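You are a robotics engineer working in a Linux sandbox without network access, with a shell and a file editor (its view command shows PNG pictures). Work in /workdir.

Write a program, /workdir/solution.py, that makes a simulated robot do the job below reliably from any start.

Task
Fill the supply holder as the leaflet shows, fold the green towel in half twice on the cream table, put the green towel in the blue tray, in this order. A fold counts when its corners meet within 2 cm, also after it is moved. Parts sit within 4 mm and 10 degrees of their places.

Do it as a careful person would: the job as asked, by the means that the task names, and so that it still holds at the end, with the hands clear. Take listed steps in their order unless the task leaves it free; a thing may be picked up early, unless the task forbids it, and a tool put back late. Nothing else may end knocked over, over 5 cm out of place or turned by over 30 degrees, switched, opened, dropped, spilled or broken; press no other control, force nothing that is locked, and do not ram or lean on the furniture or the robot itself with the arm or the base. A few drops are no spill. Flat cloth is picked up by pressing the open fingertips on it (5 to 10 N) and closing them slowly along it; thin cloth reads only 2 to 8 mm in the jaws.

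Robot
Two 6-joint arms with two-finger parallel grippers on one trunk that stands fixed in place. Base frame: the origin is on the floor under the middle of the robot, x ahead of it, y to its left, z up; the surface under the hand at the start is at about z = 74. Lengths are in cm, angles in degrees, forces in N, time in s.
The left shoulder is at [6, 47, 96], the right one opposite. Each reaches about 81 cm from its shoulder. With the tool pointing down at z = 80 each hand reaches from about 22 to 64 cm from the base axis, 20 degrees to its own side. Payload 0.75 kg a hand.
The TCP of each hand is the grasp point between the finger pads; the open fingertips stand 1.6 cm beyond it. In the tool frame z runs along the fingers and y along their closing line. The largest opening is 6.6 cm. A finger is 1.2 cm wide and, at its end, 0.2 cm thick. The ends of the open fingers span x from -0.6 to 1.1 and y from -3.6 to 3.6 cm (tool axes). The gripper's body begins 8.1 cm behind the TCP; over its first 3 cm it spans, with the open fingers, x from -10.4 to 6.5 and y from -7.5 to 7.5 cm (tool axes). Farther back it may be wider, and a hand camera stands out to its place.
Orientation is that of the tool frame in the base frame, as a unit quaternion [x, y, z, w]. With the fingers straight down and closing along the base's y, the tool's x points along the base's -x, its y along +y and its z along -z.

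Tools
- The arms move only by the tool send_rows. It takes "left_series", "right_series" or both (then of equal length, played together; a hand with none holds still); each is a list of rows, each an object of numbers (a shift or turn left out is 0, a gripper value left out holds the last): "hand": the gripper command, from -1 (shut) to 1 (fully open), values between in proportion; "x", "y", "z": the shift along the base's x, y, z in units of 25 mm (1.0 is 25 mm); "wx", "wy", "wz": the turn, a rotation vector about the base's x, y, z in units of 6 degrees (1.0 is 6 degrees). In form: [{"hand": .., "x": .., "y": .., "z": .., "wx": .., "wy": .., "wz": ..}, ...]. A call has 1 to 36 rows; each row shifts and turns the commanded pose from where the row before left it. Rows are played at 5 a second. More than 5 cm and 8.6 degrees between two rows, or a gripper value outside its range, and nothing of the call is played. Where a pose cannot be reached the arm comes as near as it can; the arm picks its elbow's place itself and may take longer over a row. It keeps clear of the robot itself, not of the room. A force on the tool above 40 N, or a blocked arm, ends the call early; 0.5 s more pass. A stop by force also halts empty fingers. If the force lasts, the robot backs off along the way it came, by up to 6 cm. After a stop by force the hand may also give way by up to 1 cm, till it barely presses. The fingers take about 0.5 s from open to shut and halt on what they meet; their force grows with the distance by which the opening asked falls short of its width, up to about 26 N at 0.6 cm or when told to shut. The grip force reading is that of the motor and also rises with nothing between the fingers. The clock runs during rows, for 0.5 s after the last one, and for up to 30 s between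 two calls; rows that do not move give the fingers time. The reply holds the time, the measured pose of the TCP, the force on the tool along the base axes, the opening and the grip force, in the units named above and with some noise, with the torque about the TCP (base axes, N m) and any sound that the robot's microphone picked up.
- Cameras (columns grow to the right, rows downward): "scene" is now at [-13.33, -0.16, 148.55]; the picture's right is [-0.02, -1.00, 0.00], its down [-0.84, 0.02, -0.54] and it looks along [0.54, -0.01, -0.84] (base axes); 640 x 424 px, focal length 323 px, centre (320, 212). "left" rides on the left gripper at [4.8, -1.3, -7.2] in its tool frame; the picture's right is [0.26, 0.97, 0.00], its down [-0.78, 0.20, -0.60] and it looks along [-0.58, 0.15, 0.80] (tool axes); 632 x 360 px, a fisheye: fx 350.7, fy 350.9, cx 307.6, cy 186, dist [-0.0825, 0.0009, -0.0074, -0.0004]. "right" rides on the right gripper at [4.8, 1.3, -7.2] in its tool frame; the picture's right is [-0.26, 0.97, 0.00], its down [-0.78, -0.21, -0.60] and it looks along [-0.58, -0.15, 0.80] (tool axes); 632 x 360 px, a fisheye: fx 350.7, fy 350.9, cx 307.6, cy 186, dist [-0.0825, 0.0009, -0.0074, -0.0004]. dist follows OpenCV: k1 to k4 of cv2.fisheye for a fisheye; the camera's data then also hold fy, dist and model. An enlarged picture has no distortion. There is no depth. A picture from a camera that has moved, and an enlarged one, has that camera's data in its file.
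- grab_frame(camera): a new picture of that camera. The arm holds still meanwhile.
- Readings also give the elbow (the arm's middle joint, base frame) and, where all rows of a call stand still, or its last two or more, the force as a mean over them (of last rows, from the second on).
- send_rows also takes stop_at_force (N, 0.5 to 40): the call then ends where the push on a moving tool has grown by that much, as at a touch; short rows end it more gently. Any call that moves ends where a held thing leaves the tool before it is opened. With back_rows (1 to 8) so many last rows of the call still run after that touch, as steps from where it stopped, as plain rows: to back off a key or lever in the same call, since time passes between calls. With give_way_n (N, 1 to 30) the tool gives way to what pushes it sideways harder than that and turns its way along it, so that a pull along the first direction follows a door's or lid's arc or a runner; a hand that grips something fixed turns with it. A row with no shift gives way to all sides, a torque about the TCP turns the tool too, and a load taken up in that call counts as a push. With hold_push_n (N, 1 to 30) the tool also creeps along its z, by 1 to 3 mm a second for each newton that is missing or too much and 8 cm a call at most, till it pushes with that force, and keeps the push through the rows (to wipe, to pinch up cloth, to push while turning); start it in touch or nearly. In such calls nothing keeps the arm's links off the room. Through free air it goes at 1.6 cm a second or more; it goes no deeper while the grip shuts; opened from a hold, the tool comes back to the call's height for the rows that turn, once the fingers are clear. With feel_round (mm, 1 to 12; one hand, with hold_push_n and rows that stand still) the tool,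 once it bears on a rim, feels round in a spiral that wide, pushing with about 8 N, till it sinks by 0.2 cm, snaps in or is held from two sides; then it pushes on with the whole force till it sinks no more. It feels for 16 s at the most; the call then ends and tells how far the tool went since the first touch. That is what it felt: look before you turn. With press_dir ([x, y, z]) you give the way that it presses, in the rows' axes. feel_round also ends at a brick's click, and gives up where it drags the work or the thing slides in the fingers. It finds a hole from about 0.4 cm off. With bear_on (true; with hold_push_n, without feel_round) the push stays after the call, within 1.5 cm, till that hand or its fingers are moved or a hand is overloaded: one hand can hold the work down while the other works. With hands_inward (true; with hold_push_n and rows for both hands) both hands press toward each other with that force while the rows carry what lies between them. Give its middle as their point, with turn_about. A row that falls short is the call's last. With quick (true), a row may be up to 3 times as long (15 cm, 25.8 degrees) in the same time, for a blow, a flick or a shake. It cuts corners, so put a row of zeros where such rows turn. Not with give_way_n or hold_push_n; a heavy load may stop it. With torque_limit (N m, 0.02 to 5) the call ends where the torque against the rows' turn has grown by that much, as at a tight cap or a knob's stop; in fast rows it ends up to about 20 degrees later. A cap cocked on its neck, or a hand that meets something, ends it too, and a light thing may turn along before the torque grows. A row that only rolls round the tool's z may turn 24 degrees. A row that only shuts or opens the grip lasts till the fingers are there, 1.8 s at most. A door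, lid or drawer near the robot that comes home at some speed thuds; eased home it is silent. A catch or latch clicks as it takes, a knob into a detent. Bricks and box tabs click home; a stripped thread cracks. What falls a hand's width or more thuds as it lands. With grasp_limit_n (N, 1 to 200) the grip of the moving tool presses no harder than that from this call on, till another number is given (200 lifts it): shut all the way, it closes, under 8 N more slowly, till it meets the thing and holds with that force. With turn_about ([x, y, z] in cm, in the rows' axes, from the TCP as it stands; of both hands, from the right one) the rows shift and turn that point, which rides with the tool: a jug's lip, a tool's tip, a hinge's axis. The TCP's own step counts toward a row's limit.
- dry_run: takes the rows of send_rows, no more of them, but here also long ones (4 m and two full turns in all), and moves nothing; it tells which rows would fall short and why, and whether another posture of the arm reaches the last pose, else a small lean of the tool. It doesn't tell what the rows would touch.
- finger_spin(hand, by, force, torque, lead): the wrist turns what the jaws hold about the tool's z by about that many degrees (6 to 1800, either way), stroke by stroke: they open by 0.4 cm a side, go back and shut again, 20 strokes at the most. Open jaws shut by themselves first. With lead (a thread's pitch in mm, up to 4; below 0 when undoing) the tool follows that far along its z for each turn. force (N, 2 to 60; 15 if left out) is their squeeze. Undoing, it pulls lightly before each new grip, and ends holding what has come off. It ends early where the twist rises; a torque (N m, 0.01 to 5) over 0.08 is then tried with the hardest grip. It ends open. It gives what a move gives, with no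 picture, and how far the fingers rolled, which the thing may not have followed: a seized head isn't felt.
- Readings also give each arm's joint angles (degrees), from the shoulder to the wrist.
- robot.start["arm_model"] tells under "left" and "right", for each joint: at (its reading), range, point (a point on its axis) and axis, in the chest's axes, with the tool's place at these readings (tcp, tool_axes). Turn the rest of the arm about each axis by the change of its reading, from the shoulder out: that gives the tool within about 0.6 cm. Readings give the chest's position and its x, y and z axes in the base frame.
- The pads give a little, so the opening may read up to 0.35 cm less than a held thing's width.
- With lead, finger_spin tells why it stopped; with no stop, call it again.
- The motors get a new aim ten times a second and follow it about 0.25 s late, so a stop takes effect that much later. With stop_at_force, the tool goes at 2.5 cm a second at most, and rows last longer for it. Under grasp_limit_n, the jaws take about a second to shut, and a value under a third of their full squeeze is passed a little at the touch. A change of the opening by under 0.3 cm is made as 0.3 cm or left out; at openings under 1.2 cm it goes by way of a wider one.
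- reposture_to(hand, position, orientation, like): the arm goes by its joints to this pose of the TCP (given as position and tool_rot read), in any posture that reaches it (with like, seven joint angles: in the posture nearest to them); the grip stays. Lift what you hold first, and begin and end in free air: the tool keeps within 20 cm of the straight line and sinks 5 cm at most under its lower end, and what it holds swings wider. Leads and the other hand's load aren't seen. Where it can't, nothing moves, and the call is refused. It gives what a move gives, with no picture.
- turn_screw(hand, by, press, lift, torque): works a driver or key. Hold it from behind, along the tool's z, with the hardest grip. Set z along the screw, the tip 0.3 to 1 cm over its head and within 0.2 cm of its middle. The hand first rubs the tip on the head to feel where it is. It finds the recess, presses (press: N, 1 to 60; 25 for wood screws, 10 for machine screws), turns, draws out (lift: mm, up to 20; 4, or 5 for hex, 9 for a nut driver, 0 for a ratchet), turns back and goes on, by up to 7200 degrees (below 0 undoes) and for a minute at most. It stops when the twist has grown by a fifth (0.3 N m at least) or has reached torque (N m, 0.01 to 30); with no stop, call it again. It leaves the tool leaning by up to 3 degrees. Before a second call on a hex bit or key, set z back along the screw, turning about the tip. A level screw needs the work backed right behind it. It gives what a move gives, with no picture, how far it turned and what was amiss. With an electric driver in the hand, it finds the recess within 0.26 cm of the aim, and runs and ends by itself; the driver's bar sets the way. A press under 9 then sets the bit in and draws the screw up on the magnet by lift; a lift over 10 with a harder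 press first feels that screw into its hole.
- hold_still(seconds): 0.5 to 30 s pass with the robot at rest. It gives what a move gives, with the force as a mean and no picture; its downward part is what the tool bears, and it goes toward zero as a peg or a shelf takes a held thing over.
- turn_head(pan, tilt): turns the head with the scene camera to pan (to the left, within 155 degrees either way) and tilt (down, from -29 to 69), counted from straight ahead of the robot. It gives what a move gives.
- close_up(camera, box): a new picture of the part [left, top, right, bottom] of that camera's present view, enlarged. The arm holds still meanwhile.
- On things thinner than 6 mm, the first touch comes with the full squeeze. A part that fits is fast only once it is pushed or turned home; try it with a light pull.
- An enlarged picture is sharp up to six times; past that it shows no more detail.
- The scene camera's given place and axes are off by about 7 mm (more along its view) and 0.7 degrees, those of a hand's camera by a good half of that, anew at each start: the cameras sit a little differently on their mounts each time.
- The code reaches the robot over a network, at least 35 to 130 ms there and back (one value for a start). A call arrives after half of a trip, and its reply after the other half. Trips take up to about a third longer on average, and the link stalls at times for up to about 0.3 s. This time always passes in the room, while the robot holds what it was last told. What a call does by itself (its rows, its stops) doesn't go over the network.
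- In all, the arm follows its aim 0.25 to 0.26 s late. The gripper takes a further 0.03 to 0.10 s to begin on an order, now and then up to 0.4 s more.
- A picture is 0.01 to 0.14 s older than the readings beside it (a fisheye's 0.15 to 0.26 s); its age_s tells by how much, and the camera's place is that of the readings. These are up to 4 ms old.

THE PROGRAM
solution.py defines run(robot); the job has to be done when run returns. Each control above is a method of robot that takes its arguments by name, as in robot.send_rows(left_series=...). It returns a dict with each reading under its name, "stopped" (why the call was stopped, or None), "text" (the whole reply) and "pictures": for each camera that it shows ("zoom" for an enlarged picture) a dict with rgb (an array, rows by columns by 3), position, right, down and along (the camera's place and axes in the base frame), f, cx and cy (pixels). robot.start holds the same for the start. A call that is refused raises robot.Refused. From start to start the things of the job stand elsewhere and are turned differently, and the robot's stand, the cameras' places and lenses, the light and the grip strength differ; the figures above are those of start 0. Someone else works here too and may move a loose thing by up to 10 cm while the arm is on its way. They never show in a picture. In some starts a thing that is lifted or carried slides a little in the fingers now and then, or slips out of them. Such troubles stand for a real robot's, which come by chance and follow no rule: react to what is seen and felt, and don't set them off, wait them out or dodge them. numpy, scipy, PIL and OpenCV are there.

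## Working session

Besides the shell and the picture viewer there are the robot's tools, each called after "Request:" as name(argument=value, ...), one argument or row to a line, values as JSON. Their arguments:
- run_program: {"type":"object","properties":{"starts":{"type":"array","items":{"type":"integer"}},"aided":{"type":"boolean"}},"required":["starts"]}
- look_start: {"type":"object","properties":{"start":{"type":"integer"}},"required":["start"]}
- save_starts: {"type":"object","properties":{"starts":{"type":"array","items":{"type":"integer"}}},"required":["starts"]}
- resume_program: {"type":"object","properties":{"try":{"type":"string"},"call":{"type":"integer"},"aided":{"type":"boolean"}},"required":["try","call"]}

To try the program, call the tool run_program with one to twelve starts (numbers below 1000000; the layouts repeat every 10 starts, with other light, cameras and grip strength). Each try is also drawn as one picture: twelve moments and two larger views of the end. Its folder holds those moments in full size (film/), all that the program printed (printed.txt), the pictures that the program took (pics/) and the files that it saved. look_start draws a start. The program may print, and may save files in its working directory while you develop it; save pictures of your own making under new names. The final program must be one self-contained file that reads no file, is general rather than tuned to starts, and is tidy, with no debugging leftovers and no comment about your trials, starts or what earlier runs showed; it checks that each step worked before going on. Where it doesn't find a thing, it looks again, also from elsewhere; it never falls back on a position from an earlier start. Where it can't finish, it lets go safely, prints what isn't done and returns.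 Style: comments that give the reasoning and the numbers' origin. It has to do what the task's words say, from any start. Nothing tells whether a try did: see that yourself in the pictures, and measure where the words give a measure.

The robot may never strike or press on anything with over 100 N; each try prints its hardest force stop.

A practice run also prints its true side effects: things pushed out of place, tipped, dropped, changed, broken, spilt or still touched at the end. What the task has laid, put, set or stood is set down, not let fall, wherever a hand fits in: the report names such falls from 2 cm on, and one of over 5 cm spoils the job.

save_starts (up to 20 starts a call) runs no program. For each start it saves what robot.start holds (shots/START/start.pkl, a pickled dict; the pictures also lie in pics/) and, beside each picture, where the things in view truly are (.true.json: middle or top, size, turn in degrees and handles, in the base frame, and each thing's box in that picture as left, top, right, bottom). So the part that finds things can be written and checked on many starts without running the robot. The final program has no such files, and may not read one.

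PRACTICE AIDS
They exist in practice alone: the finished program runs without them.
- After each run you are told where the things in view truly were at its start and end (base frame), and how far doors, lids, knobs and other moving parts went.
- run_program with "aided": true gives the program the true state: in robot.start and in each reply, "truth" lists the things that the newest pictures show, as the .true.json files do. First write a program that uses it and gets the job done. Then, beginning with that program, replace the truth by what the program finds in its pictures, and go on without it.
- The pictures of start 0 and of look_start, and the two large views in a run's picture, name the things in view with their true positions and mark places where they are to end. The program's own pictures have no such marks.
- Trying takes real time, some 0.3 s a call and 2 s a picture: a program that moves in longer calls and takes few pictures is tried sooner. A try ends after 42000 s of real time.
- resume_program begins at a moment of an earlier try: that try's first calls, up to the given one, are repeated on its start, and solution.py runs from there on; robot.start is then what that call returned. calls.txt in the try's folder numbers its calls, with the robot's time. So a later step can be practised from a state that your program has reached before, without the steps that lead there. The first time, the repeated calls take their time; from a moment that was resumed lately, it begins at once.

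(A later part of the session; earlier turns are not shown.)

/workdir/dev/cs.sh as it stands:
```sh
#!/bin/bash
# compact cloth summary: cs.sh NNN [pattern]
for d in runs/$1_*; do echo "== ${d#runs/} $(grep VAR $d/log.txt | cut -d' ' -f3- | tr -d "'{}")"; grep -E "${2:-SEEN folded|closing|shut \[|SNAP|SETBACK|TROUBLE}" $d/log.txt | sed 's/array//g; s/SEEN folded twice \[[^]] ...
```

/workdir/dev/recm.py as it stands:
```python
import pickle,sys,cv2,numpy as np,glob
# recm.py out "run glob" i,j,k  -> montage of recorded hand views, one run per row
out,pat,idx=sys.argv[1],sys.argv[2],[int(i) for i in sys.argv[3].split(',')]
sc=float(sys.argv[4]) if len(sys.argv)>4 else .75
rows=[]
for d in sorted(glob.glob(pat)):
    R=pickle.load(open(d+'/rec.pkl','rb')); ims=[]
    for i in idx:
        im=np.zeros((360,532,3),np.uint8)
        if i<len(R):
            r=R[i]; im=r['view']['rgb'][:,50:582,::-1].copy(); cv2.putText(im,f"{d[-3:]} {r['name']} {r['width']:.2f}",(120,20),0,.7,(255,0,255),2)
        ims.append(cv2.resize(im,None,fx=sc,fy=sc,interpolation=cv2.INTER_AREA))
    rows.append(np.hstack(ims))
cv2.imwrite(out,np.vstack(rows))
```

Request:
run_program(
  starts=[230,232,235,237,233,238,244,246],
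  aided=true,
)

```text
start 230: the program ran to its end; ended at 168 s after 123 calls; force stops 0; side effects: none; picture: runs/070_start230/film.png
truly, at the start (base frame, cm): green wire spool middle [43.4, 43.2, 75.5], turned -92.0 degrees; red wire spool middle [40.3, 54.5, 75.5], turned -176.0 degrees; black wire spool middle [36.3, 27.5, 75.5], turned -26.0 degrees; glue bottle middle [49.8, 50.3, 77.9], turned -51.0 degrees; blue fuse jar middle [36.3, 34.7, 76.1], turned -118.0 degrees; yellow grease pot middle [34.6, 42.6, 75.6], turned 12.0 degrees; green towel middle [42.1, 2.2, 74.1], its own corners [[26.1, 21.8, 74.1], [29.5, -18.2, 74.1], [57.2, -16.9, 74.1], [53.8, 23.1, 74.1]], 100% lying open; cream table top [60.0, 1.5, 74.0], turned -90.0 degrees; towel tray top [45.0, -33.0, 74.4], turned -90.0 degrees; blue tray middle [45.0, -33.0, 75.7], turned -90.0 degrees; leaflet middle [75.4, 29.7, 87.3], turned -102.0 degrees
truly, at the end (base frame, cm): green wire spool middle [43.4, 43.2, 75.5], turned -92.0 degrees; red wire spool middle [40.3, 54.5, 75.5], turned -176.0 degrees; black wire spool middle [36.3, 27.5, 75.5], turned -26.0 degrees; glue bottle middle [49.8, 50.3, 77.9], turned -51.0 degrees; blue fuse jar middle [36.3, 34.7, 76.1], turned -118.0 degrees; yellow grease pot middle [34.6, 42.6, 75.6], turned 12.0 degrees; green towel middle [46.3, -33.2, 74.9], its own corners [[37.1, -39.4, 74.5], [37.1, -39.1, 74.8], [37.0, -38.8, 76.1], [38.5, -39.3, 75.3]], 26% lying open; cream table top [60.0, 1.5, 74.0], turned -90.0 degrees; towel tray top [45.0, -33.0, 74.4], turned -90.0 degrees; blue tray middle [45.0, -33.0, 75.7], turned -90.0 degrees
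All done.

start 232: the program ran to its end; ended at 161 s after 121 calls; force stops 0; side effects: none; picture: runs/070_start232/film.png
truly, at the start (base frame, cm): green wire spool middle [55.9, 51.4, 75.5], turned 69.0 degrees; red wire spool middle [49.5, 28.3, 75.5], turned -66.0 degrees; black wire spool middle [38.4, 42.5, 75.5], turned -151.0 degrees; glue bottle middle [38.4, 33.8, 77.9], turned 66.0 degrees; blue fuse jar middle [33.7, 53.8, 76.1], turned 80.0 degrees; yellow grease pot middle [43.2, 53.1, 75.6], turned -28.0 degrees; green towel middle [51.9, 0.5, 74.1], its own corners [[34.6, 18.9, 74.1], [40.8, -20.7, 74.1], [68.3, -17.5, 74.1], [62.1, 22.1, 74.1]], 100% lying open; cream table top [65.0, 1.5, 74.0], turned -90.0 degrees; towel tray top [50.0, -33.0, 74.4], turned -90.0 degrees; blue tray middle [50.0, -33.0, 75.7], turned -90.0 degrees
truly, at the end (base frame, cm): green wire spool middle [55.9, 51.4, 75.5], turned 69.0 degrees; red wire spool middle [49.5, 28.3, 75.5], turned -66.0 degrees; black wire spool middle [38.4, 42.5, 75.5], turned -151.0 degrees; glue bottle middle [38.4, 33.8, 77.9], turned 66.0 degrees; blue fuse jar middle [33.7, 53.8, 76.1], turned 80.0 degrees; yellow grease pot middle [43.2, 53.1, 75.6], turned -28.0 degrees; green towel middle [51.1, -33.5, 75.0], its own corners [[41.5, -39.4, 74.6], [43.3, -36.1, 75.5], [42.1, -39.2, 77.2], [42.7, -39.6, 74.5]], 26% lying open; cream table top [65.0, 1.5, 74.0], turned -90.0 degrees; towel tray top [50.0, -33.0, 74.4], turned -90.0 degrees
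All done.

start 235: the program ran to its end; ended at 164 s after 121 calls; force stops 0; side effects: none; picture: runs/070_start235/film.png
truly, at the start (base frame, cm): green wire spool middle [48.8, 53.8, 75.5], turned -96.0 degrees; red wire spool middle [43.6, 30.4, 75.5], turned 112.0 degrees; black wire spool middle [36.6, 29.2, 75.5], turned -179.0 degrees; glue bottle middle [39.0, 47.2, 77.9], turned -130.0 degrees; blue fuse jar middle [27.7, 30.0, 76.1], turned -71.0 degrees; yellow grease pot middle [38.2, 39.0, 75.6], turned 31.0 degrees; green towel middle [50.7, 0.0, 74.1], its own corners [[35.8, 20.4, 74.1], [37.0, -19.7, 74.1], [64.7, -19.9, 74.1], [63.5, 20.2, 74.1]], 100% lying open; cream table top [60.0, 1.5, 74.0], turned -90.0 degrees; towel tray top [45.0, -33.0, 74.4], turned -90.0 degrees; blue tray middle [45.0, -33.0, 75.7], turned -90.0 degrees; leaflet middle [80.8, 35.4, 87.3], turned -95.0 degrees
truly, at the end (base frame, cm): green wire spool middle [48.8, 53.8, 75.5], turned -96.0 degrees; red wire spool middle [43.6, 30.4, 75.5], turned 112.0 degrees; black wire spool middle [36.6, 29.2, 75.5], turned -179.0 degrees; glue bottle middle [39.0, 47.2, 77.9], turned -130.0 degrees; blue fuse jar middle [27.7, 30.0, 76.1], turned -71.0 degrees; yellow grease pot middle [38.2, 39.0, 75.6], turned 31.0 degrees; green towel middle [46.3, -33.0, 74.9], its own corners [[37.2, -39.5, 74.5], [37.5, -40.1, 74.7], [37.4, -38.9, 75.0], [38.7, -39.1, 74.5]], 27% lying open; cream table top [60.0, 1.5, 74.0], turned -90.0 degrees; towel tray top [45.0, -33.0, 74.4], turned -90.0 degrees; blue tray middle [45.0, -33.0, 75.7], turned -90.0 degrees
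All done.

start 237: the program ran to its end; ended at 177 s after 123 calls; force stops 0; side effects: none; picture: runs/070_start237/film.png
truly, at the start (base frame, cm): green wire spool middle [46.6, 47.5, 75.5], turned 171.0 degrees; red wire spool middle [42.5, 29.1, 75.5], turned -100.0 degrees; black wire spool middle [51.5, 30.7, 75.5], turned -166.0 degrees; glue bottle middle [49.1, 37.0, 77.9], turned -175.0 degrees; blue fuse jar middle [42.7, 37.4, 76.1], turned 32.0 degrees; yellow grease pot middle [62.8, 51.9, 75.6], turned 32.0 degrees; green towel middle [52.9, -1.1, 74.1], its own corners [[37.2, 18.7, 74.1], [40.0, -21.3, 74.1], [67.7, -20.4, 74.1], [64.9, 19.6, 74.1]], 100% lying open; cream table top [70.0, 1.5, 74.0], turned -90.0 degrees; towel tray top [55.0, -33.0, 74.4], turned -90.0 degrees; blue tray middle [55.0, -33.0, 75.7], turned -90.0 degrees
truly, at the end (base frame, cm): green wire spool middle [46.6, 47.5, 75.5], turned 171.0 degrees; red wire spool middle [42.5, 29.1, 75.5], turned -100.0 degrees; black wire spool middle [51.5, 30.7, 75.5], turned -166.0 degrees; glue bottle middle [49.1, 37.0, 77.9], turned -175.0 degrees; blue fuse jar middle [42.7, 37.4, 76.1], turned 32.0 degrees; yellow grease pot middle [62.8, 51.9, 75.6], turned 32.0 degrees; green towel middle [56.7, -33.7, 74.9], its own corners [[47.9, -39.9, 74.7], [47.7, -39.4, 74.9], [47.6, -38.6, 74.9], [48.6, -39.4, 75.2]], 26% lying open; cream table top [70.0, 1.5, 74.0], turned -90.0 degrees; towel tray top [55.0, -33.0, 74.4], turned -90.0 degrees
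All done.

start 233: the program ran to its end; ended at 159 s after 121 calls; force stops 0; side effects: none; picture: runs/070_start233/film.png
truly, at the start (base frame, cm): green wire spool middle [32.6, 54.3, 75.5], turned -175.0 degrees; red wire spool middle [37.7, 35.2, 75.5], turned -91.0 degrees; black wire spool middle [39.2, 27.9, 75.5], turned 89.0 degrees; glue bottle middle [47.2, 51.1, 77.9], turned -42.0 degrees; blue fuse jar middle [44.4, 42.1, 76.1], turned -132.0 degrees; yellow grease pot middle [30.3, 42.2, 75.6], turned -99.0 degrees; green towel middle [46.2, -1.3, 74.1], its own corners [[30.3, 18.4, 74.1], [33.5, -21.6, 74.1], [61.2, -20.5, 74.1], [58.0, 19.5, 74.1]], 100% lying open; cream table top [60.0, 1.5, 74.0], turned -90.0 degrees; towel tray top [45.0, -33.0, 74.4], turned -90.0 degrees; blue tray middle [45.0, -33.0, 75.7], turned -90.0 degrees
truly, at the end (base frame, cm): green wire spool middle [32.6, 54.3, 75.5], turned -175.0 degrees; red wire spool middle [37.7, 35.2, 75.5], turned -91.0 degrees; black wire spool middle [39.2, 27.9, 75.5], turned 89.0 degrees; glue bottle middle [47.2, 51.1, 77.9], turned -42.0 degrees; blue fuse jar middle [44.4, 42.1, 76.1], turned -132.0 degrees; yellow grease pot middle [30.3, 42.2, 75.6], turned -99.0 degrees; green towel middle [42.4, -34.1, 74.9], its own corners [[32.4, -39.3, 74.5], [32.5, -39.4, 75.6], [32.6, -38.4, 75.7], [33.2, -39.0, 74.5]], 27% lying open; cream table top [60.0, 1.5, 74.0], turned -90.0 degrees; towel tray top [45.0, -33.0, 74.4], turned -90.0 degrees; blue tray middle [45.0, -33.0, 75.7], turned -90.0 degrees
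All done.

start 238: the program ran to its end; ended at 160 s after 121 calls; force stops 0; side effects: none; picture: runs/070_start238/film.png
truly, at the start (base frame, cm): green wire spool middle [39.7, 51.2, 75.5], turned 84.0 degrees; red wire spool middle [38.2, 42.1, 75.5], turned 133.0 degrees; black wire spool middle [41.4, 32.9, 75.5], turned 86.0 degrees; glue bottle middle [31.3, 30.3, 77.9], turned 83.0 degrees; blue fuse jar middle [29.2, 47.0, 76.1], turned -40.0 degrees; yellow grease pot middle [50.6, 53.5, 75.6], turned 106.0 degrees; green towel middle [48.8, 1.0, 74.1], its own corners [[30.9, 18.8, 74.1], [38.3, -20.6, 74.1], [65.7, -16.5, 74.1], [58.3, 22.9, 74.1]], 100% lying open; cream table top [60.0, 1.5, 74.0], turned -90.0 degrees; towel tray top [45.0, -33.0, 74.4], turned -90.0 degrees; blue tray middle [45.0, -33.0, 75.7], turned -90.0 degrees
truly, at the end (base frame, cm): green wire spool middle [39.7, 51.2, 75.5], turned 84.0 degrees; red wire spool middle [38.2, 42.1, 75.5], turned 133.0 degrees; black wire spool middle [41.4, 32.9, 75.5], turned 86.0 degrees; glue bottle middle [31.3, 30.3, 77.9], turned 83.0 degrees; blue fuse jar middle [29.2, 47.0, 76.1], turned -40.0 degrees; yellow grease pot middle [50.6, 53.5, 75.6], turned 106.0 degrees; green towel middle [45.9, -32.9, 75.0], its own corners [[36.6, -40.0, 74.5], [36.9, -39.6, 74.7], [37.0, -38.9, 75.0], [38.2, -39.5, 74.5]], 26% lying open; cream table top [60.0, 1.5, 74.0], turned -90.0 degrees; towel tray top [45.0, -33.0, 74.4], turned -90.0 degrees; blue tray middle [45.0, -33.0, 75.7], turned -90.0 degrees
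All done.

start 244: the program ran to its end; ended at 165 s after 121 calls; force stops 0; side effects: none; picture: runs/070_start244/film.png
truly, at the start (base frame, cm): green wire spool middle [44.1, 29.9, 75.5], turned 84.0 degrees; red wire spool middle [34.8, 27.6, 75.5], turned 148.0 degrees; black wire spool middle [34.0, 43.8, 75.5], turned 72.0 degrees; glue bottle middle [42.9, 53.7, 77.9], turned -149.0 degrees; blue fuse jar middle [55.1, 51.4, 76.1], turned 86.0 degrees; yellow grease pot middle [30.4, 36.1, 75.6], turned 148.0 degrees; green towel middle [47.6, -1.1, 74.1], its own corners [[31.8, 18.6, 74.1], [34.8, -21.4, 74.1], [62.5, -20.4, 74.1], [59.5, 19.6, 74.1]], 100% lying open; cream table top [60.0, 1.5, 74.0], turned -90.0 degrees; towel tray top [45.0, -33.0, 74.4], turned -90.0 degrees; blue tray middle [45.0, -33.0, 75.7], turned -90.0 degrees
truly, at the end (base frame, cm): green wire spool middle [44.1, 29.9, 75.5], turned 84.0 degrees; red wire spool middle [34.8, 27.6, 75.5], turned 148.0 degrees; black wire spool middle [34.0, 43.8, 75.5], turned 72.0 degrees; glue bottle middle [42.9, 53.7, 77.9], turned -149.0 degrees; blue fuse jar middle [55.1, 51.4, 76.1], turned 86.0 degrees; yellow grease pot middle [30.4, 36.1, 75.6], turned 148.0 degrees; green towel middle [47.6, -33.5, 75.7], its own corners [[38.8, -39.4, 74.5], [37.9, -38.2, 74.5], [37.9, -37.7, 74.7], [49.9, -41.2, 74.5]], 26% lying open; cream table top [60.0, 1.5, 74.0], turned -90.0 degrees; towel tray top [45.0, -33.0, 74.4], turned -90.0 degrees; blue tray middle [45.0, -33.0, 75.7], turned -90.0 degrees
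All done.

start 246: the program ran to its end; ended at 158 s after 121 calls; force stops 0; side effects: none; picture: runs/070_start246/film.png
truly, at the start (base frame, cm): green wire spool middle [37.6, 50.0, 75.5], turned 9.0 degrees; red wire spool middle [33.7, 41.1, 75.5], turned 110.0 degrees; black wire spool middle [39.0, 30.3, 75.5], turned -22.0 degrees; glue bottle middle [30.3, 33.9, 77.9], turned 122.0 degrees; blue fuse jar middle [26.6, 51.7, 76.1], turned -160.0 degrees; yellow grease pot middle [26.2, 41.6, 75.6], turned 119.0 degrees; green towel middle [43.9, 1.6, 74.1], its own corners [[30.1, 22.7, 74.1], [29.3, -17.4, 74.1], [57.0, -19.0, 74.1], [57.8, 21.1, 74.1]], 100% lying open; cream table top [55.0, 1.5, 74.0], turned -90.0 degrees; towel tray top [40.0, -33.0, 74.4], turned -90.0 degrees; blue tray middle [40.0, -33.0, 75.7], turned -90.0 degrees
truly, at the end (base frame, cm): green wire spool middle [37.6, 50.0, 75.5], turned 9.0 degrees; red wire spool middle [33.7, 41.1, 75.5], turned 110.0 degrees; black wire spool middle [39.0, 30.3, 75.5], turned -22.0 degrees; glue bottle middle [30.3, 33.9, 77.9], turned 122.0 degrees; blue fuse jar middle [26.6, 51.7, 76.1], turned -160.0 degrees; yellow grease pot middle [26.2, 41.6, 75.6], turned 119.0 degrees; green towel middle [42.0, -32.6, 75.2], its own corners [[34.5, -40.4, 74.5], [33.8, -38.6, 74.7], [32.5, -38.6, 76.7], [35.0, -39.5, 74.5]], 27% lying open; cream table top [55.0, 1.5, 74.0], turned -90.0 degrees; towel tray top [40.0, -33.0, 74.4], turned -90.0 degrees; blue tray middle [40.0, -33.0, 75.7], turned -90.0 degrees
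All done.
```

```bash
cd /workdir && dev/cs.sh 070 "SEEN folded|REC (shut [3]|hung|pinned|opened)|closing|tip|SNAP END|SETBACK|TROUBLE" 120 | awk '/^==/{delete s} !s[$0]++' | sed 's/REC //'; python3 dev/recm.py /tmp/m.png "runs/070_*" 2,3,5,6 .55
```

```text
== 070_start230 d: 2.2, pin: 6.0
closing stopped in row 10 (right hand): the held thing left the tool [0.51,0.54]
S1 [33.1,22.3,74.1]+[[-0.2,-40.2,0.1],[0.5,-41.6,0.0],[0.2,-1.6,0.0]] max 41.6 top 75.7
S2 [31.1,1.0,74.2]+[[0.4,0.1,0.2],[0.5,-1.0,2.2],[0.3,-1.3,-0.1]] max 2.5 top 76.5
shut 3 0.7 [31.2,-4.1,75.3]+[[-0.1,0.2,0.7],[-0.1,-0.1,4.2],[0.9,-0.1,-0.2]] max 4.5 top 79.5
hung 4 0.43 [31.4,-9.0,96.3]+[[0.0,0.0,0.8],[0.3,-0.4,4.3],[1.0,-0.2,-0.2]] max 4.6 top 100.6
pinned 5 0.43 [35.8,-39.2,76.1]+[[-0.1,0.1,0.8],[0.5,0.6,4.2],[0.2,1.0,-0.2]] max 4.4 top 80.3
tip [ 35.88 -38.23 75.38] [-3.6,-0.1,7.0]
opened 6 6.4 [37.3,-39.3,74.7]+[[0.1,0.2,0.3],[0.1,0.4,1.5],[1.5,0.2,0.7]] max 1.7 top 76.7
tip [ 38.78 -38.25 74.95] [-4.6,-0.1,8.4] None
SNAP END 8 [37.1,-39.4,74.5]+[[0.0,0.3,0.3],[-0.1,0.6,1.6],[1.4,0.1,0.8]] max 1.8 top 76.7 6.43 [ 25.08 -49.95 107.08]
== 070_start232 d: 2.8, pin: 5.7
S1 [33.6,22.6,74.1]+[[-0.8,-40.1,0.1],[-0.5,-41.4,0.0],[-0.1,-1.4,0.0]] max 41.4 top 75.7
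S2 [31.0,-0.1,74.2]+[[3.7,-1.9,0.2],[0.3,-3.3,4.6],[0.2,-1.2,-0.1]] max 5.7 top 78.8
shut 3 0.5 [31.4,-5.5,74.8]+[[3.2,0.2,2.3],[-0.2,-0.8,4.1],[0.4,-0.4,0.2]] max 4.2 top 79.0
hung 4 0.5 [31.6,-10.9,94.5]+[[3.4,-0.3,2.1],[-0.1,-1.2,4.0],[0.3,-0.4,0.2]] max 4.2 top 98.5
pinned 5 0.47 [40.2,-39.3,75.3]+[[0.3,3.6,2.4],[0.9,-0.1,4.1],[0.4,0.2,0.2]] max 4.3 top 79.6
tip [ 41.34 -35.87 74.99] [-4.0,-0.5,5.9]
opened 6 6.35 [41.7,-39.2,74.7]+[[1.8,3.2,0.8],[1.1,0.1,3.2],[1.3,-0.2,-0.2]] max 4.0 top 77.9
tip [ 44.32 -35.67 74.96] [-5.7,-1.3,7.0] None
SNAP END 8 [41.5,-39.4,74.6]+[[1.8,3.3,0.9],[0.6,0.2,2.6],[1.2,-0.2,-0.1]] max 3.9 top 77.5 6.38 [ 25.33 -49.79 107.14]
== 070_start233 d: 2.8, pin: 5.7
S1 [34.0,22.4,74.1]+[[-0.7,-40.1,0.1],[0.1,-41.6,0.0],[0.1,-1.5,0.0]] max 41.6 top 75.8
S2 [32.7,1.0,74.2]+[[-0.1,-0.8,0.3],[0.6,-0.5,0.8],[0.3,-1.5,-0.1]] max 1.5 top 76.5
shut 3 0.87 [33.1,-3.8,75.3]+[[0.1,0.1,0.4],[0.5,0.1,2.0],[0.4,-0.2,-1.1]] max 3.1 top 78.4
hung 4 0.71 [33.5,-10.4,95.0]+[[0.1,0.4,0.4],[0.7,0.4,2.0],[0.3,-0.1,-1.2]] max 3.3 top 97.3
pinned 5 0.48 [35.7,-39.2,76.8]+[[-0.1,0.0,0.6],[-0.1,0.6,2.3],[0.0,0.4,-1.2]] max 3.5 top 79.2
tip [ 35.9 -36.68 75.97] [-1.4,0.5,6.9]
opened 6 6.37 [35.4,-39.5,76.7]+[[-0.2,0.2,0.5],[0.9,0.8,2.8],[-0.6,0.8,-2.2]] max 5.2 top 79.5
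tip [ 38.83 -36.58 74.89] [-4.6,0.5,8.2] None
SNAP END 8 [32.4,-39.3,74.5]+[[0.1,-0.1,1.1],[0.2,0.9,1.2],[0.8,0.3,0.0]] max 1.5 top 76.7 6.38 [ 25.39 -49.89 106.88]
== 070_start235 d: 2.2, pin: 5.7
S1 [33.1,22.4,74.1]+[[0.0,-40.1,0.1],[1.3,-41.6,0.0],[0.2,-1.5,0.0]] max 41.6 top 75.9
S2 [32.1,0.8,74.2]+[[-0.9,-0.4,0.2],[0.3,-0.2,0.8],[0.2,-1.5,-0.1]] max 1.6 top 76.1
shut 3 0.83 [32.4,-4.1,74.7]+[[-0.8,0.1,0.2],[0.1,0.2,0.6],[0.0,-0.1,-0.6]] max 1.2 top 77.5
hung 4 0.77 [32.9,-10.4,94.7]+[[-0.8,0.1,0.3],[0.2,0.2,0.6],[0.0,-0.1,-0.7]] max 1.3 top 96.9
pinned 5 0.67 [35.8,-38.9,75.3]+[[-0.1,-0.7,0.3],[-0.1,0.1,0.6],[0.1,0.1,-0.7]] max 1.3 top 77.8
tip [ 35.6 -37.28 74.93] [-6.1,-0.9,12.7]
opened 6 6.37 [37.5,-39.5,74.5]+[[0.4,-0.6,0.2],[0.3,0.6,0.5],[1.6,0.4,0.0]] max 1.6 top 76.8
tip [ 38.48 -37.05 74.94] [-4.9,-0.8,7.7] None
SNAP END 8 [37.2,-39.5,74.5]+[[0.3,-0.6,0.2],[0.2,0.6,0.5],[1.5,0.4,0.0]] max 1.6 top 76.8 6.38 [ 25.31 -50.01 107. ]
== 070_start237 d: 2.8, pin: 6.0
closing stopped in row 9 (right hand): the held thing left the tool; [0.88,1.26]
S1 [38.5,22.1,74.1]+[[0.0,-39.9,0.2],[0.2,-41.2,0.0],[-0.2,-1.2,0.0]] max 41.2 top 75.6
S2 [37.0,0.0,74.2]+[[0.1,-0.3,0.5],[0.9,-0.2,0.7],[-0.1,-1.3,-0.1]] max 1.7 top 76.5
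shut 3 0.78 [37.1,-5.1,75.2]+[[0.1,0.3,0.4],[0.8,0.3,0.6],[0.3,0.3,-0.4]] max 1.1 top 78.2
hung 4 0.68 [37.4,-10.2,96.7]+[[0.2,0.3,0.4],[0.9,0.3,0.6],[0.5,0.3,0.0]] max 1.1 top 98.9
pinned 5 0.54 [46.0,-39.4,76.0]+[[-0.3,0.1,0.3],[-0.2,0.9,0.5],[-0.3,0.6,0.0]] max 1.0 top 78.2
tip [ 46.33 -36.08 74.94] [-4.0,-0.9,10.0]
opened 6 6.36 [48.3,-39.9,74.6]+[[-0.2,0.4,0.3],[-0.3,1.2,0.4],[0.8,0.6,0.6]] max 1.3 top 76.6
tip [ 49.33 -35.86 74.87] [-5.3,-0.5,7.3] None
SNAP END 8 [47.9,-39.9,74.7]+[[-0.2,0.5,0.2],[-0.3,1.3,0.2],[0.7,0.5,0.5]] max 1.3 top 76.6 6.39 [ 25.47 -50.17 107.38]
== 070_start238 d: 2.8, pin: 5.7
S1 [33.8,22.7,74.1]+[[-1.1,-40.0,0.1],[-0.7,-41.4,0.0],[0.1,-1.4,0.0]] max 41.4 top 75.7
S2 [32.1,1.8,74.2]+[[0.2,-0.7,0.2],[0.7,-0.9,1.3],[0.3,-1.3,-0.1]] max 1.7 top 76.2
shut 3 0.88 [32.1,-3.4,74.8]+[[0.3,0.1,0.3],[0.6,0.3,2.1],[0.3,-0.1,-0.7]] max 2.8 top 78.1
hung 4 0.75 [32.6,-9.6,94.4]+[[0.4,0.1,0.2],[0.8,0.3,2.0],[0.3,0.0,-0.9]] max 3.0 top 97.1
pinned 5 0.63 [35.1,-39.5,75.4]+[[0.0,0.3,0.3],[0.0,0.7,2.1],[0.0,0.4,-0.9]] max 3.0 top 78.6
tip [ 35.9 -38.19 75.06] [-5.3,-0.8,10.8]
opened 6 6.42 [37.2,-40.0,74.5]+[[0.3,0.4,0.3],[0.4,1.1,0.6],[1.5,0.6,0.0]] max 1.6 top 77.0
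tip [ 38.92 -38.01 75.07] [-5.1,0.2,7.3] None
SNAP END 8 [36.6,-40.0,74.5]+[[0.3,0.4,0.2],[0.4,1.1,0.5],[1.6,0.5,0.0]] max 1.7 top 77.0 6.44 [ 25.47 -50.01 106.89]
== 070_start244 d: 2.8, pin: 6.0
S1 [32.3,22.5,74.1]+[[0.1,-40.1,0.0],[1.6,-41.6,0.0],[0.7,-1.6,0.0]] max 41.6 top 75.9
S2 [30.8,0.2,74.2]+[[1.0,0.3,0.2],[1.9,0.1,1.2],[0.9,-1.2,-0.1]] max 2.2 top 76.8
shut 3 0.85 [30.9,-4.3,74.1]+[[1.0,-0.5,1.4],[1.5,-0.5,1.9],[0.8,-0.5,0.0]] max 2.5 top 77.7
hung 4 0.39 [31.3,-10.6,94.0]+[[1.1,-0.5,1.3],[1.6,-0.5,1.7],[-1.3,-0.4,-18.8]] max 20.7 top 97.3
pinned 5 0.36 [35.7,-39.4,74.5]+[[0.2,0.9,1.6],[0.2,1.4,2.1],[10.8,-2.3,0.0]] max 11.4 top 78.3
tip [ 36.58 -36.17 74.84] [-3.9,-1.2,5.0]
opened 6 6.4 [39.0,-39.2,74.5]+[[-0.9,1.0,0.0],[-0.8,1.4,0.3],[10.9,-2.0,0.0]] max 12.2 top 78.4
tip [ 39.62 -36.01 74.8 ] [-5.1,-0.3,7.7] None
SNAP END 8 [38.8,-39.4,74.5]+[[-0.9,1.2,0.0],[-0.9,1.7,0.2],[11.1,-1.8,0.0]] max 12.5 top 78.3 6.43 [ 25.33 -49.99 107.2
== 070_start246 d: 2.2, pin: 6.0
S1 [31.8,22.6,74.1]+[[-0.9,-40.1,0.1],[0.3,-41.5,0.1],[0.0,-1.5,0.0]] max 41.5 top 75.9
S2 [28.2,0.0,74.2]+[[1.6,0.8,0.2],[1.3,-0.2,0.3],[0.5,-1.3,-0.1]] max 2.4 top 77.4
shut 3 0.46 [28.2,-4.5,74.3]+[[1.3,-0.1,1.1],[0.5,0.0,4.5],[0.2,-0.2,0.1]] max 4.5 top 78.8
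hung 4 0.42 [28.5,-10.5,94.0]+[[1.4,-0.1,1.0],[0.7,0.0,4.3],[0.3,-0.1,0.0]] max 4.4 top 98.3
pinned 5 0.42 [30.7,-40.0,74.8]+[[0.1,1.4,1.2],[0.3,0.8,4.4],[0.1,0.2,0.0]] max 4.5 top 79.4
tip [ 33.02 -38.05 75.05] [-3.0,-0.7,7.5]
opened 6 6.34 [35.3,-40.1,74.6]+[[-1.0,1.4,0.1],[-2.1,1.1,2.2],[0.1,1.0,-0.1]] max 3.2 top 77.4
tip [ 36.09 -38. 75.05] [-4.7,-0.3,10.4] None
SNAP END 8 [34.5,-40.4,74.5]+[[-0.7,1.8,0.2],[-2.0,1.8,2.2],[0.5,0.9,0.0]] max 3.5 top 77.5 6.37 [ 25.25 -49.94 106.84]
```

View /tmp/m.png

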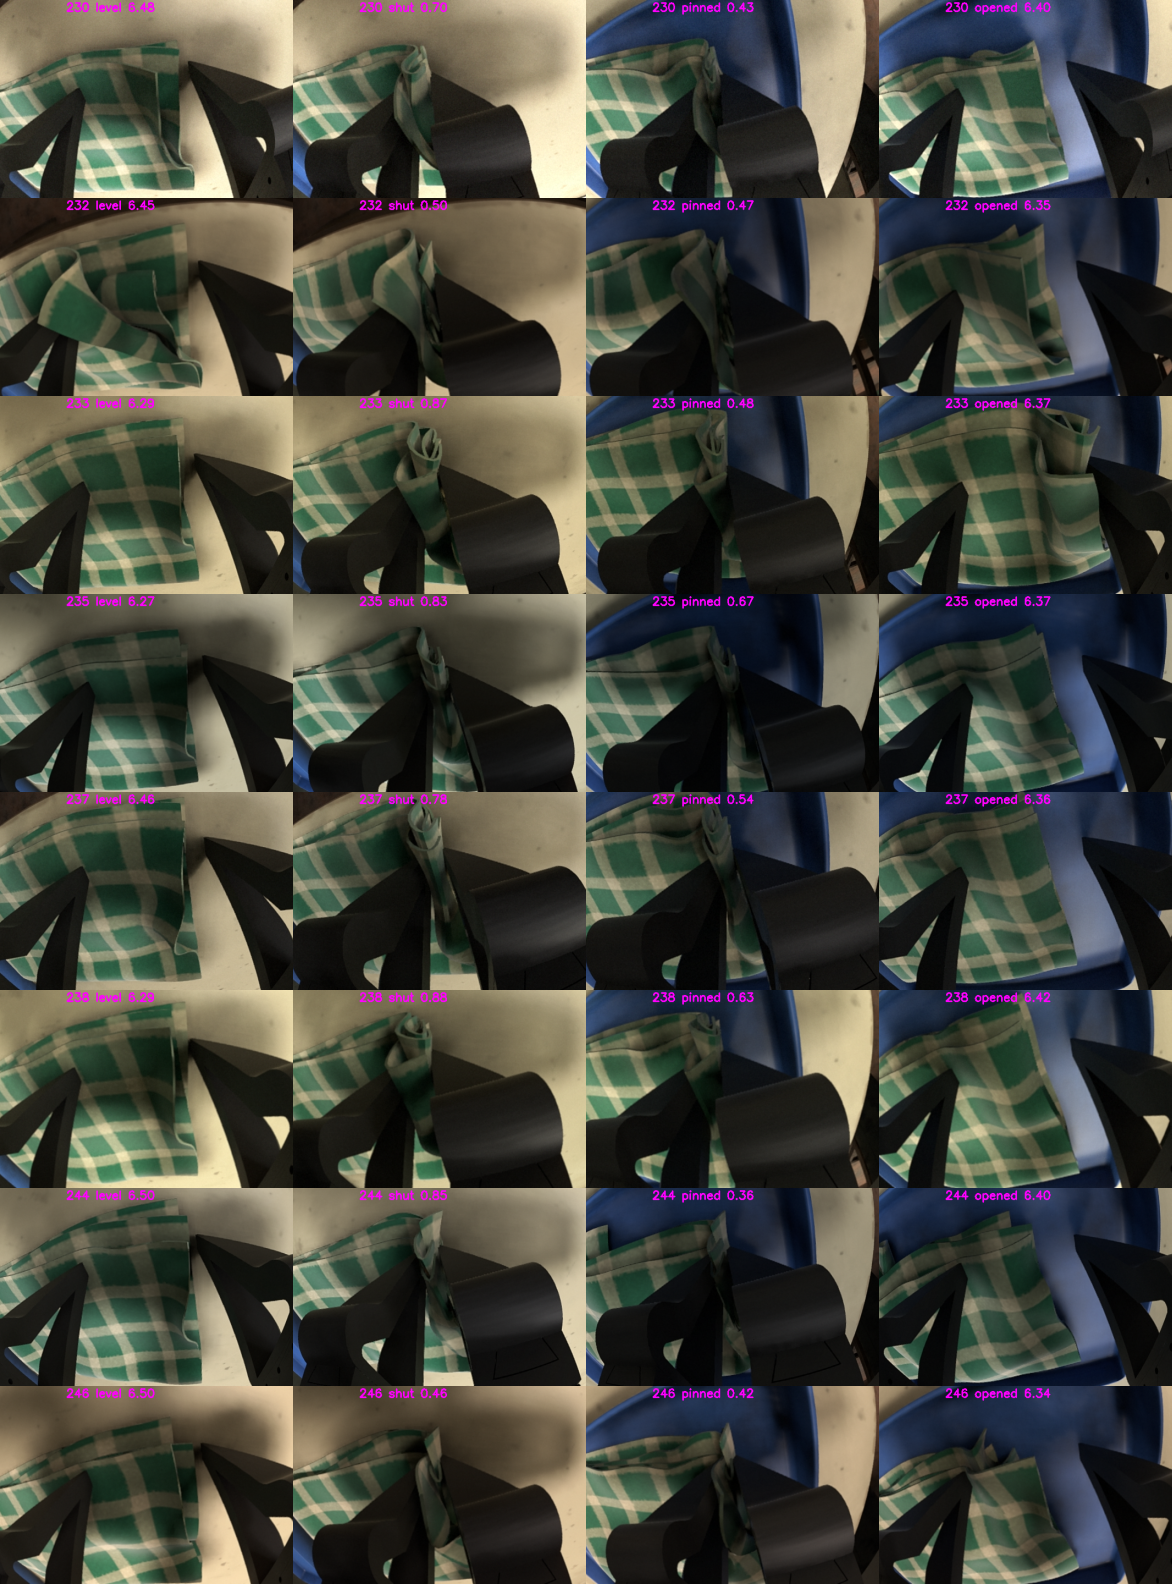

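```bash
cd /workdir
for d in runs/070_*; do echo "== $d"; grep -E "SEEN folded|dragged|  seen|REC shut 1|SW (level|end)" $d/log.txt | head -7| sed 's/^\[[0-9]*\] *//; s/  */ /g; s/, /,/g; s/SEEN folded//' | cut -c1-190; done; ls runs/070_start246/*.jpg
```

```text
== runs/070_start230
 once [15.7 39.6] [ 33.5 21.7 33.8 -20. 47.7 -19.4 47.5 19.7] [33.1,22.3,74.1]+[[-0.2,-40.2,0.1],[0.5,-41.6,0.0],[0.2,-1.6,0.0]] max 41.6 top 75.7
SW level w 6.18 tilt 1.7 in 5.68 out -0.49 F 4.6 11.9 T -0.28
SW end w 0.76 tilt 8.7 in 6.2 out 5.45 F 6.2 16.2 T -0.16
REC shut 1 0.76 [32.6,21.8,74.1]+[[2.7,-37.0,3.1],[5.1,-39.6,0.0],[0.3,-1.5,0.0]] max 39.9 top 77.2
dragged 30 [31.1,1.0,74.2]+[[3.1,-28.1,18.6],[5.1,-32.7,13.9],[0.3,-1.3,-0.1]] max 35.9 top 92.8
seen [ 31.4 0.3 30.8 -13.1 44.8 -13.9 45.6 -1. ]
 twice [14.7 20.1] [ 31.2 0.3 31. -20.4 44.9 -19.3 45.4 0.2] [31.1,1.0,74.2]+[[0.4,0.1,0.2],[0.5,-1.0,2.2],[0.3,-1.3,-0.1]] max 2.5 top 76.5
== runs/070_start232
 once [15.6 40.03] [ 33.7 23.7 33.5 -17.7 47.6 -17.5 47.8 22. ] [33.6,22.6,74.1]+[[-0.8,-40.1,0.1],[-0.5,-41.4,0.0],[-0.1,-1.4,0.0]] max 41.4 top 75.7
SW level w 6.3 tilt 1.5 in 5.72 out -0.58 F 7.0 21.7 T 0.59
SW end w 1.2 tilt 7.0 in 5.36 out 4.17 F 13.1 20.1 T 0.16
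REC shut 1 1.2 [33.3,21.6,74.2]+[[1.1,-37.4,3.6],[2.5,-40.2,-0.1],[0.1,-1.3,-0.1]] max 40.3 top 77.8
dragged 20 [31.0,-0.2,74.2]+[[3.2,-26.8,19.8],[5.1,-32.2,14.9],[0.2,-1.1,-0.1]] max 35.8 top 94.0
seen [ 31.2 0.7 31.6 -13.4 46.3 -14. 45.5 0.6]
 twice [14.65 20.44] [ 31.2 0.8 32.1 -20.2 46. -18.1 44.6 1.4] [31.0,-0.1,74.2]+[[3.7,-1.9,0.2],[0.3,-3.3,4.6],[0.2,-1.2,-0.1]] max 5.7 top 78.8
== runs/070_start233
 once [15.2 40.13] [ 33.5 22.8 33.5 -18.9 47.3 -18.9 47.8 21.2] [34.0,22.4,74.1]+[[-0.7,-40.1,0.1],[0.1,-41.6,0.0],[0.1,-1.5,0.0]] max 41.6 top 75.8
SW level w 6.27 tilt 1.7 in 5.77 out -0.49 F 5.9 13.7 T -0.05
SW end w 0.66 tilt 8.7 in 6.25 out 5.59 F 5.7 18.9 T 0.04
REC shut 1 0.66 [33.7,21.8,74.1]+[[1.9,-37.2,3.3],[4.0,-39.2,0.0],[0.2,-1.5,0.0]] max 39.4 top 77.4
dragged 30 [32.7,1.0,74.1]+[[1.2,-33.4,15.5],[3.4,-34.0,13.9],[0.3,-1.4,0.0]] max 36.9 top 92.7
seen [ 32.3 1.2 32.4 -13.8 46.2 -14.6 46.6 0.2]
 twice [15.01 20.19] [ 32.2 1.1 32.4 -19.6 47.4 -18. 46.4 1.2] [32.7,1.0,74.2]+[[-0.1,-0.8,0.3],[0.6,-0.5,0.8],[0.3,-1.5,-0.1]] max 1.5 top 76.5
== runs/070_start235
 once [15.1 40.2] [ 33. 22.9 34.2 -18.7 47.4 -18.4 47.2 21.8] [33.1,22.4,74.1]+[[0.0,-40.1,0.1],[1.3,-41.6,0.0],[0.2,-1.5,0.0]] max 41.6 top 75.9
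SW level w 6.21 tilt 1.4 in 5.56 out -0.65 F 6.3 12.5 T -0.2
SW end w 0.85 tilt 8.5 in 6.22 out 5.38 F 8.5 20.0 T 0.06
REC shut 1 0.85 [32.9,22.1,74.1]+[[3.2,-38.6,2.4],[5.1,-39.6,0.0],[0.2,-1.5,0.0]] max 39.9 top 77.2
dragged 25 [32.1,0.8,74.1]+[[2.4,-33.7,15.5],[4.5,-34.0,14.5],[0.2,-1.5,0.0]] max 37.2 top 92.3
seen [ 32. 1.2 31.7 -13.3 45.8 -14. 46.2 0.2]
 twice [15.1 20.45] [ 31. 0.9 31.9 -19.2 46.1 -17.9 45.1 1.9] [32.1,0.8,74.2]+[[-0.9,-0.4,0.2],[0.3,-0.2,0.8],[0.2,-1.5,-0.1]] max 1.6 top 76.1
== runs/070_start237
 once [15.93 39.51] [ 38.7 23.1 38.8 -18.1 53. -17.5 52.6 21.4] [38.5,22.1,74.1]+[[0.0,-39.9,0.2],[0.2,-41.2,0.0],[-0.2,-1.2,0.0]] max 41.2 top 75.6
SW level w 6.32 tilt 1.8 in 5.7 out -0.61 F 5.4 19.0 T 0.49
SW end w 0.68 tilt 9.0 in 6.09 out 5.42 F 4.6 16.1 T -0.08
REC shut 1 0.68 [38.0,21.5,74.2]+[[3.7,-37.2,2.0],[5.9,-38.2,0.4],[0.0,-1.2,-0.1]] max 38.7 top 77.5
dragged 30 [37.0,0.0,74.2]+[[1.9,-32.4,16.1],[5.8,-32.8,14.0],[-0.1,-1.3,-0.1]] max 36.2 top 92.2
seen [ 37.2 1. 36.5 -13.3 50.8 -14.3 51.2 -0.2]
 twice [15.18 20.05] [ 37.1 0.8 37. -19.6 52.2 -18.1 51. 1.1] [37.0,0.0,74.2]+[[0.1,-0.3,0.5],[0.9,-0.2,0.7],[-0.1,-1.3,-0.1]] max 1.7 top 76.5
== runs/070_start238
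 once [15.31 40.11] [ 33.7 21.7 33.2 -19.7 47.3 -20. 47.9 20. ] [33.8,22.7,74.1]+[[-1.1,-40.0,0.1],[-0.7,-41.4,0.0],[0.1,-1.4,0.0]] max 41.4 top 75.7
SW level w 6.13 tilt 0.8 in 5.64 out -0.49 F 3.2 11.3 T -0.34
SW end w 0.68 tilt 7.9 in 6.12 out 5.45 F 8.3 18.7 T -0.03
REC shut 1 0.68 [33.5,22.3,74.1]+[[0.6,-37.6,3.0],[2.7,-39.8,0.0],[0.2,-1.3,0.0]] max 39.9 top 77.2
dragged 30 [32.1,1.8,74.2]+[[0.3,-31.7,16.9],[4.0,-33.7,14.2],[0.3,-1.3,-0.1]] max 36.8 top 92.5
seen [ 32.2 0.7 31.9 -13.6 46.1 -14.4 46.5 -0.2]
 twice [14.96 20.26] [ 32.1 0.6 32.3 -20.2 47.3 -18.8 46.5 0.3] [32.1,1.8,74.2]+[[0.2,-0.7,0.2],[0.7,-0.9,1.3],[0.3,-1.3,-0.1]] max 1.7 top 76.2
== runs/070_start244
 once [15.12 39.91] [ 32.9 23.3 32.7 -16.7 47.1 -17.9 47.4 22.1] [32.3,22.5,74.1]+[[0.1,-40.1,0.0],[1.6,-41.6,0.0],[0.7,-1.6,0.0]] max 41.6 top 75.9
SW level w 6.22 tilt 1.6 in 5.82 out -0.39 F 3.8 11.5 T -0.23
SW end w 0.66 tilt 8.9 in 6.34 out 5.68 F 9.4 22.1 T 0.04
REC shut 1 0.66 [32.0,22.0,74.1]+[[1.5,-35.2,3.2],[6.2,-38.5,0.7],[0.7,-1.5,0.0]] max 39.0 top 77.3
dragged 20 [30.9,0.3,74.2]+[[2.0,-33.0,16.6],[4.8,-33.2,14.5],[0.9,-1.2,-0.1]] max 37.0 top 92.2
seen [ 31.4 1.1 31.6 -13. 45.6 -14.2 45.9 0.1]
 twice [15.5 19.95] [ 31.3 0.9 32. -19.1 46.2 -18.4 47.2 1. ] [30.8,0.2,74.2]+[[1.0,0.3,0.2],[1.9,0.1,1.2],[0.9,-1.2,-0.1]] max 2.2 top 76.8
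== runs/070_start246
 once [15.25 39.8 ] [ 33.4 22.4 32.6 -17.7 47.3 -19. 47.7 20.8] [31.8,22.6,74.1]+[[-0.9,-40.1,0.1],[0.3,-41.5,0.1],[0.0,-1.5,0.0]] max 41.5 top 75.9
SW level w 6.24 tilt 1.8 in 5.8 out -0.44 F 5.0 13.6 T -0.1
SW end w 0.29 tilt 9.3 in 6.47 out 6.18 F 5.9 16.5 T -0.11
REC shut 1 0.29 [31.4,22.2,74.1]+[[1.2,-35.6,3.0],[6.3,-38.0,0.5],[0.2,-1.4,0.0]] max 38.5 top 78.1
dragged 25 [28.3,0.0,74.2]+[[3.0,-31.6,17.0],[6.7,-32.3,14.8],[0.4,-1.2,-0.1]] max 36.2 top 92.1
seen [ 29.99 -0.3 30.49 -13.7 45.09 -14.6 44.49 -0.7 ]
 twice [14.73 20.71] [ 29.9 -0.5 31.1 -20.5 45.2 -18.9 45.1 0.6] [28.2,0.0,74.2]+[[1.6,0.8,0.2],[1.3,-0.2,0.3],[0.5,-1.3,-0.1]] max 2.4 top 77.4
runs/070_start246/k001.jpg
runs/070_start246/k002.jpg
runs/070_start246/k003.jpg
runs/070_start246/k004.jpg
runs/070_start246/k005.jpg
runs/070_start246/k006.jpg
runs/070_start246/k007.jpg
runs/070_start246/k008.jpg
```

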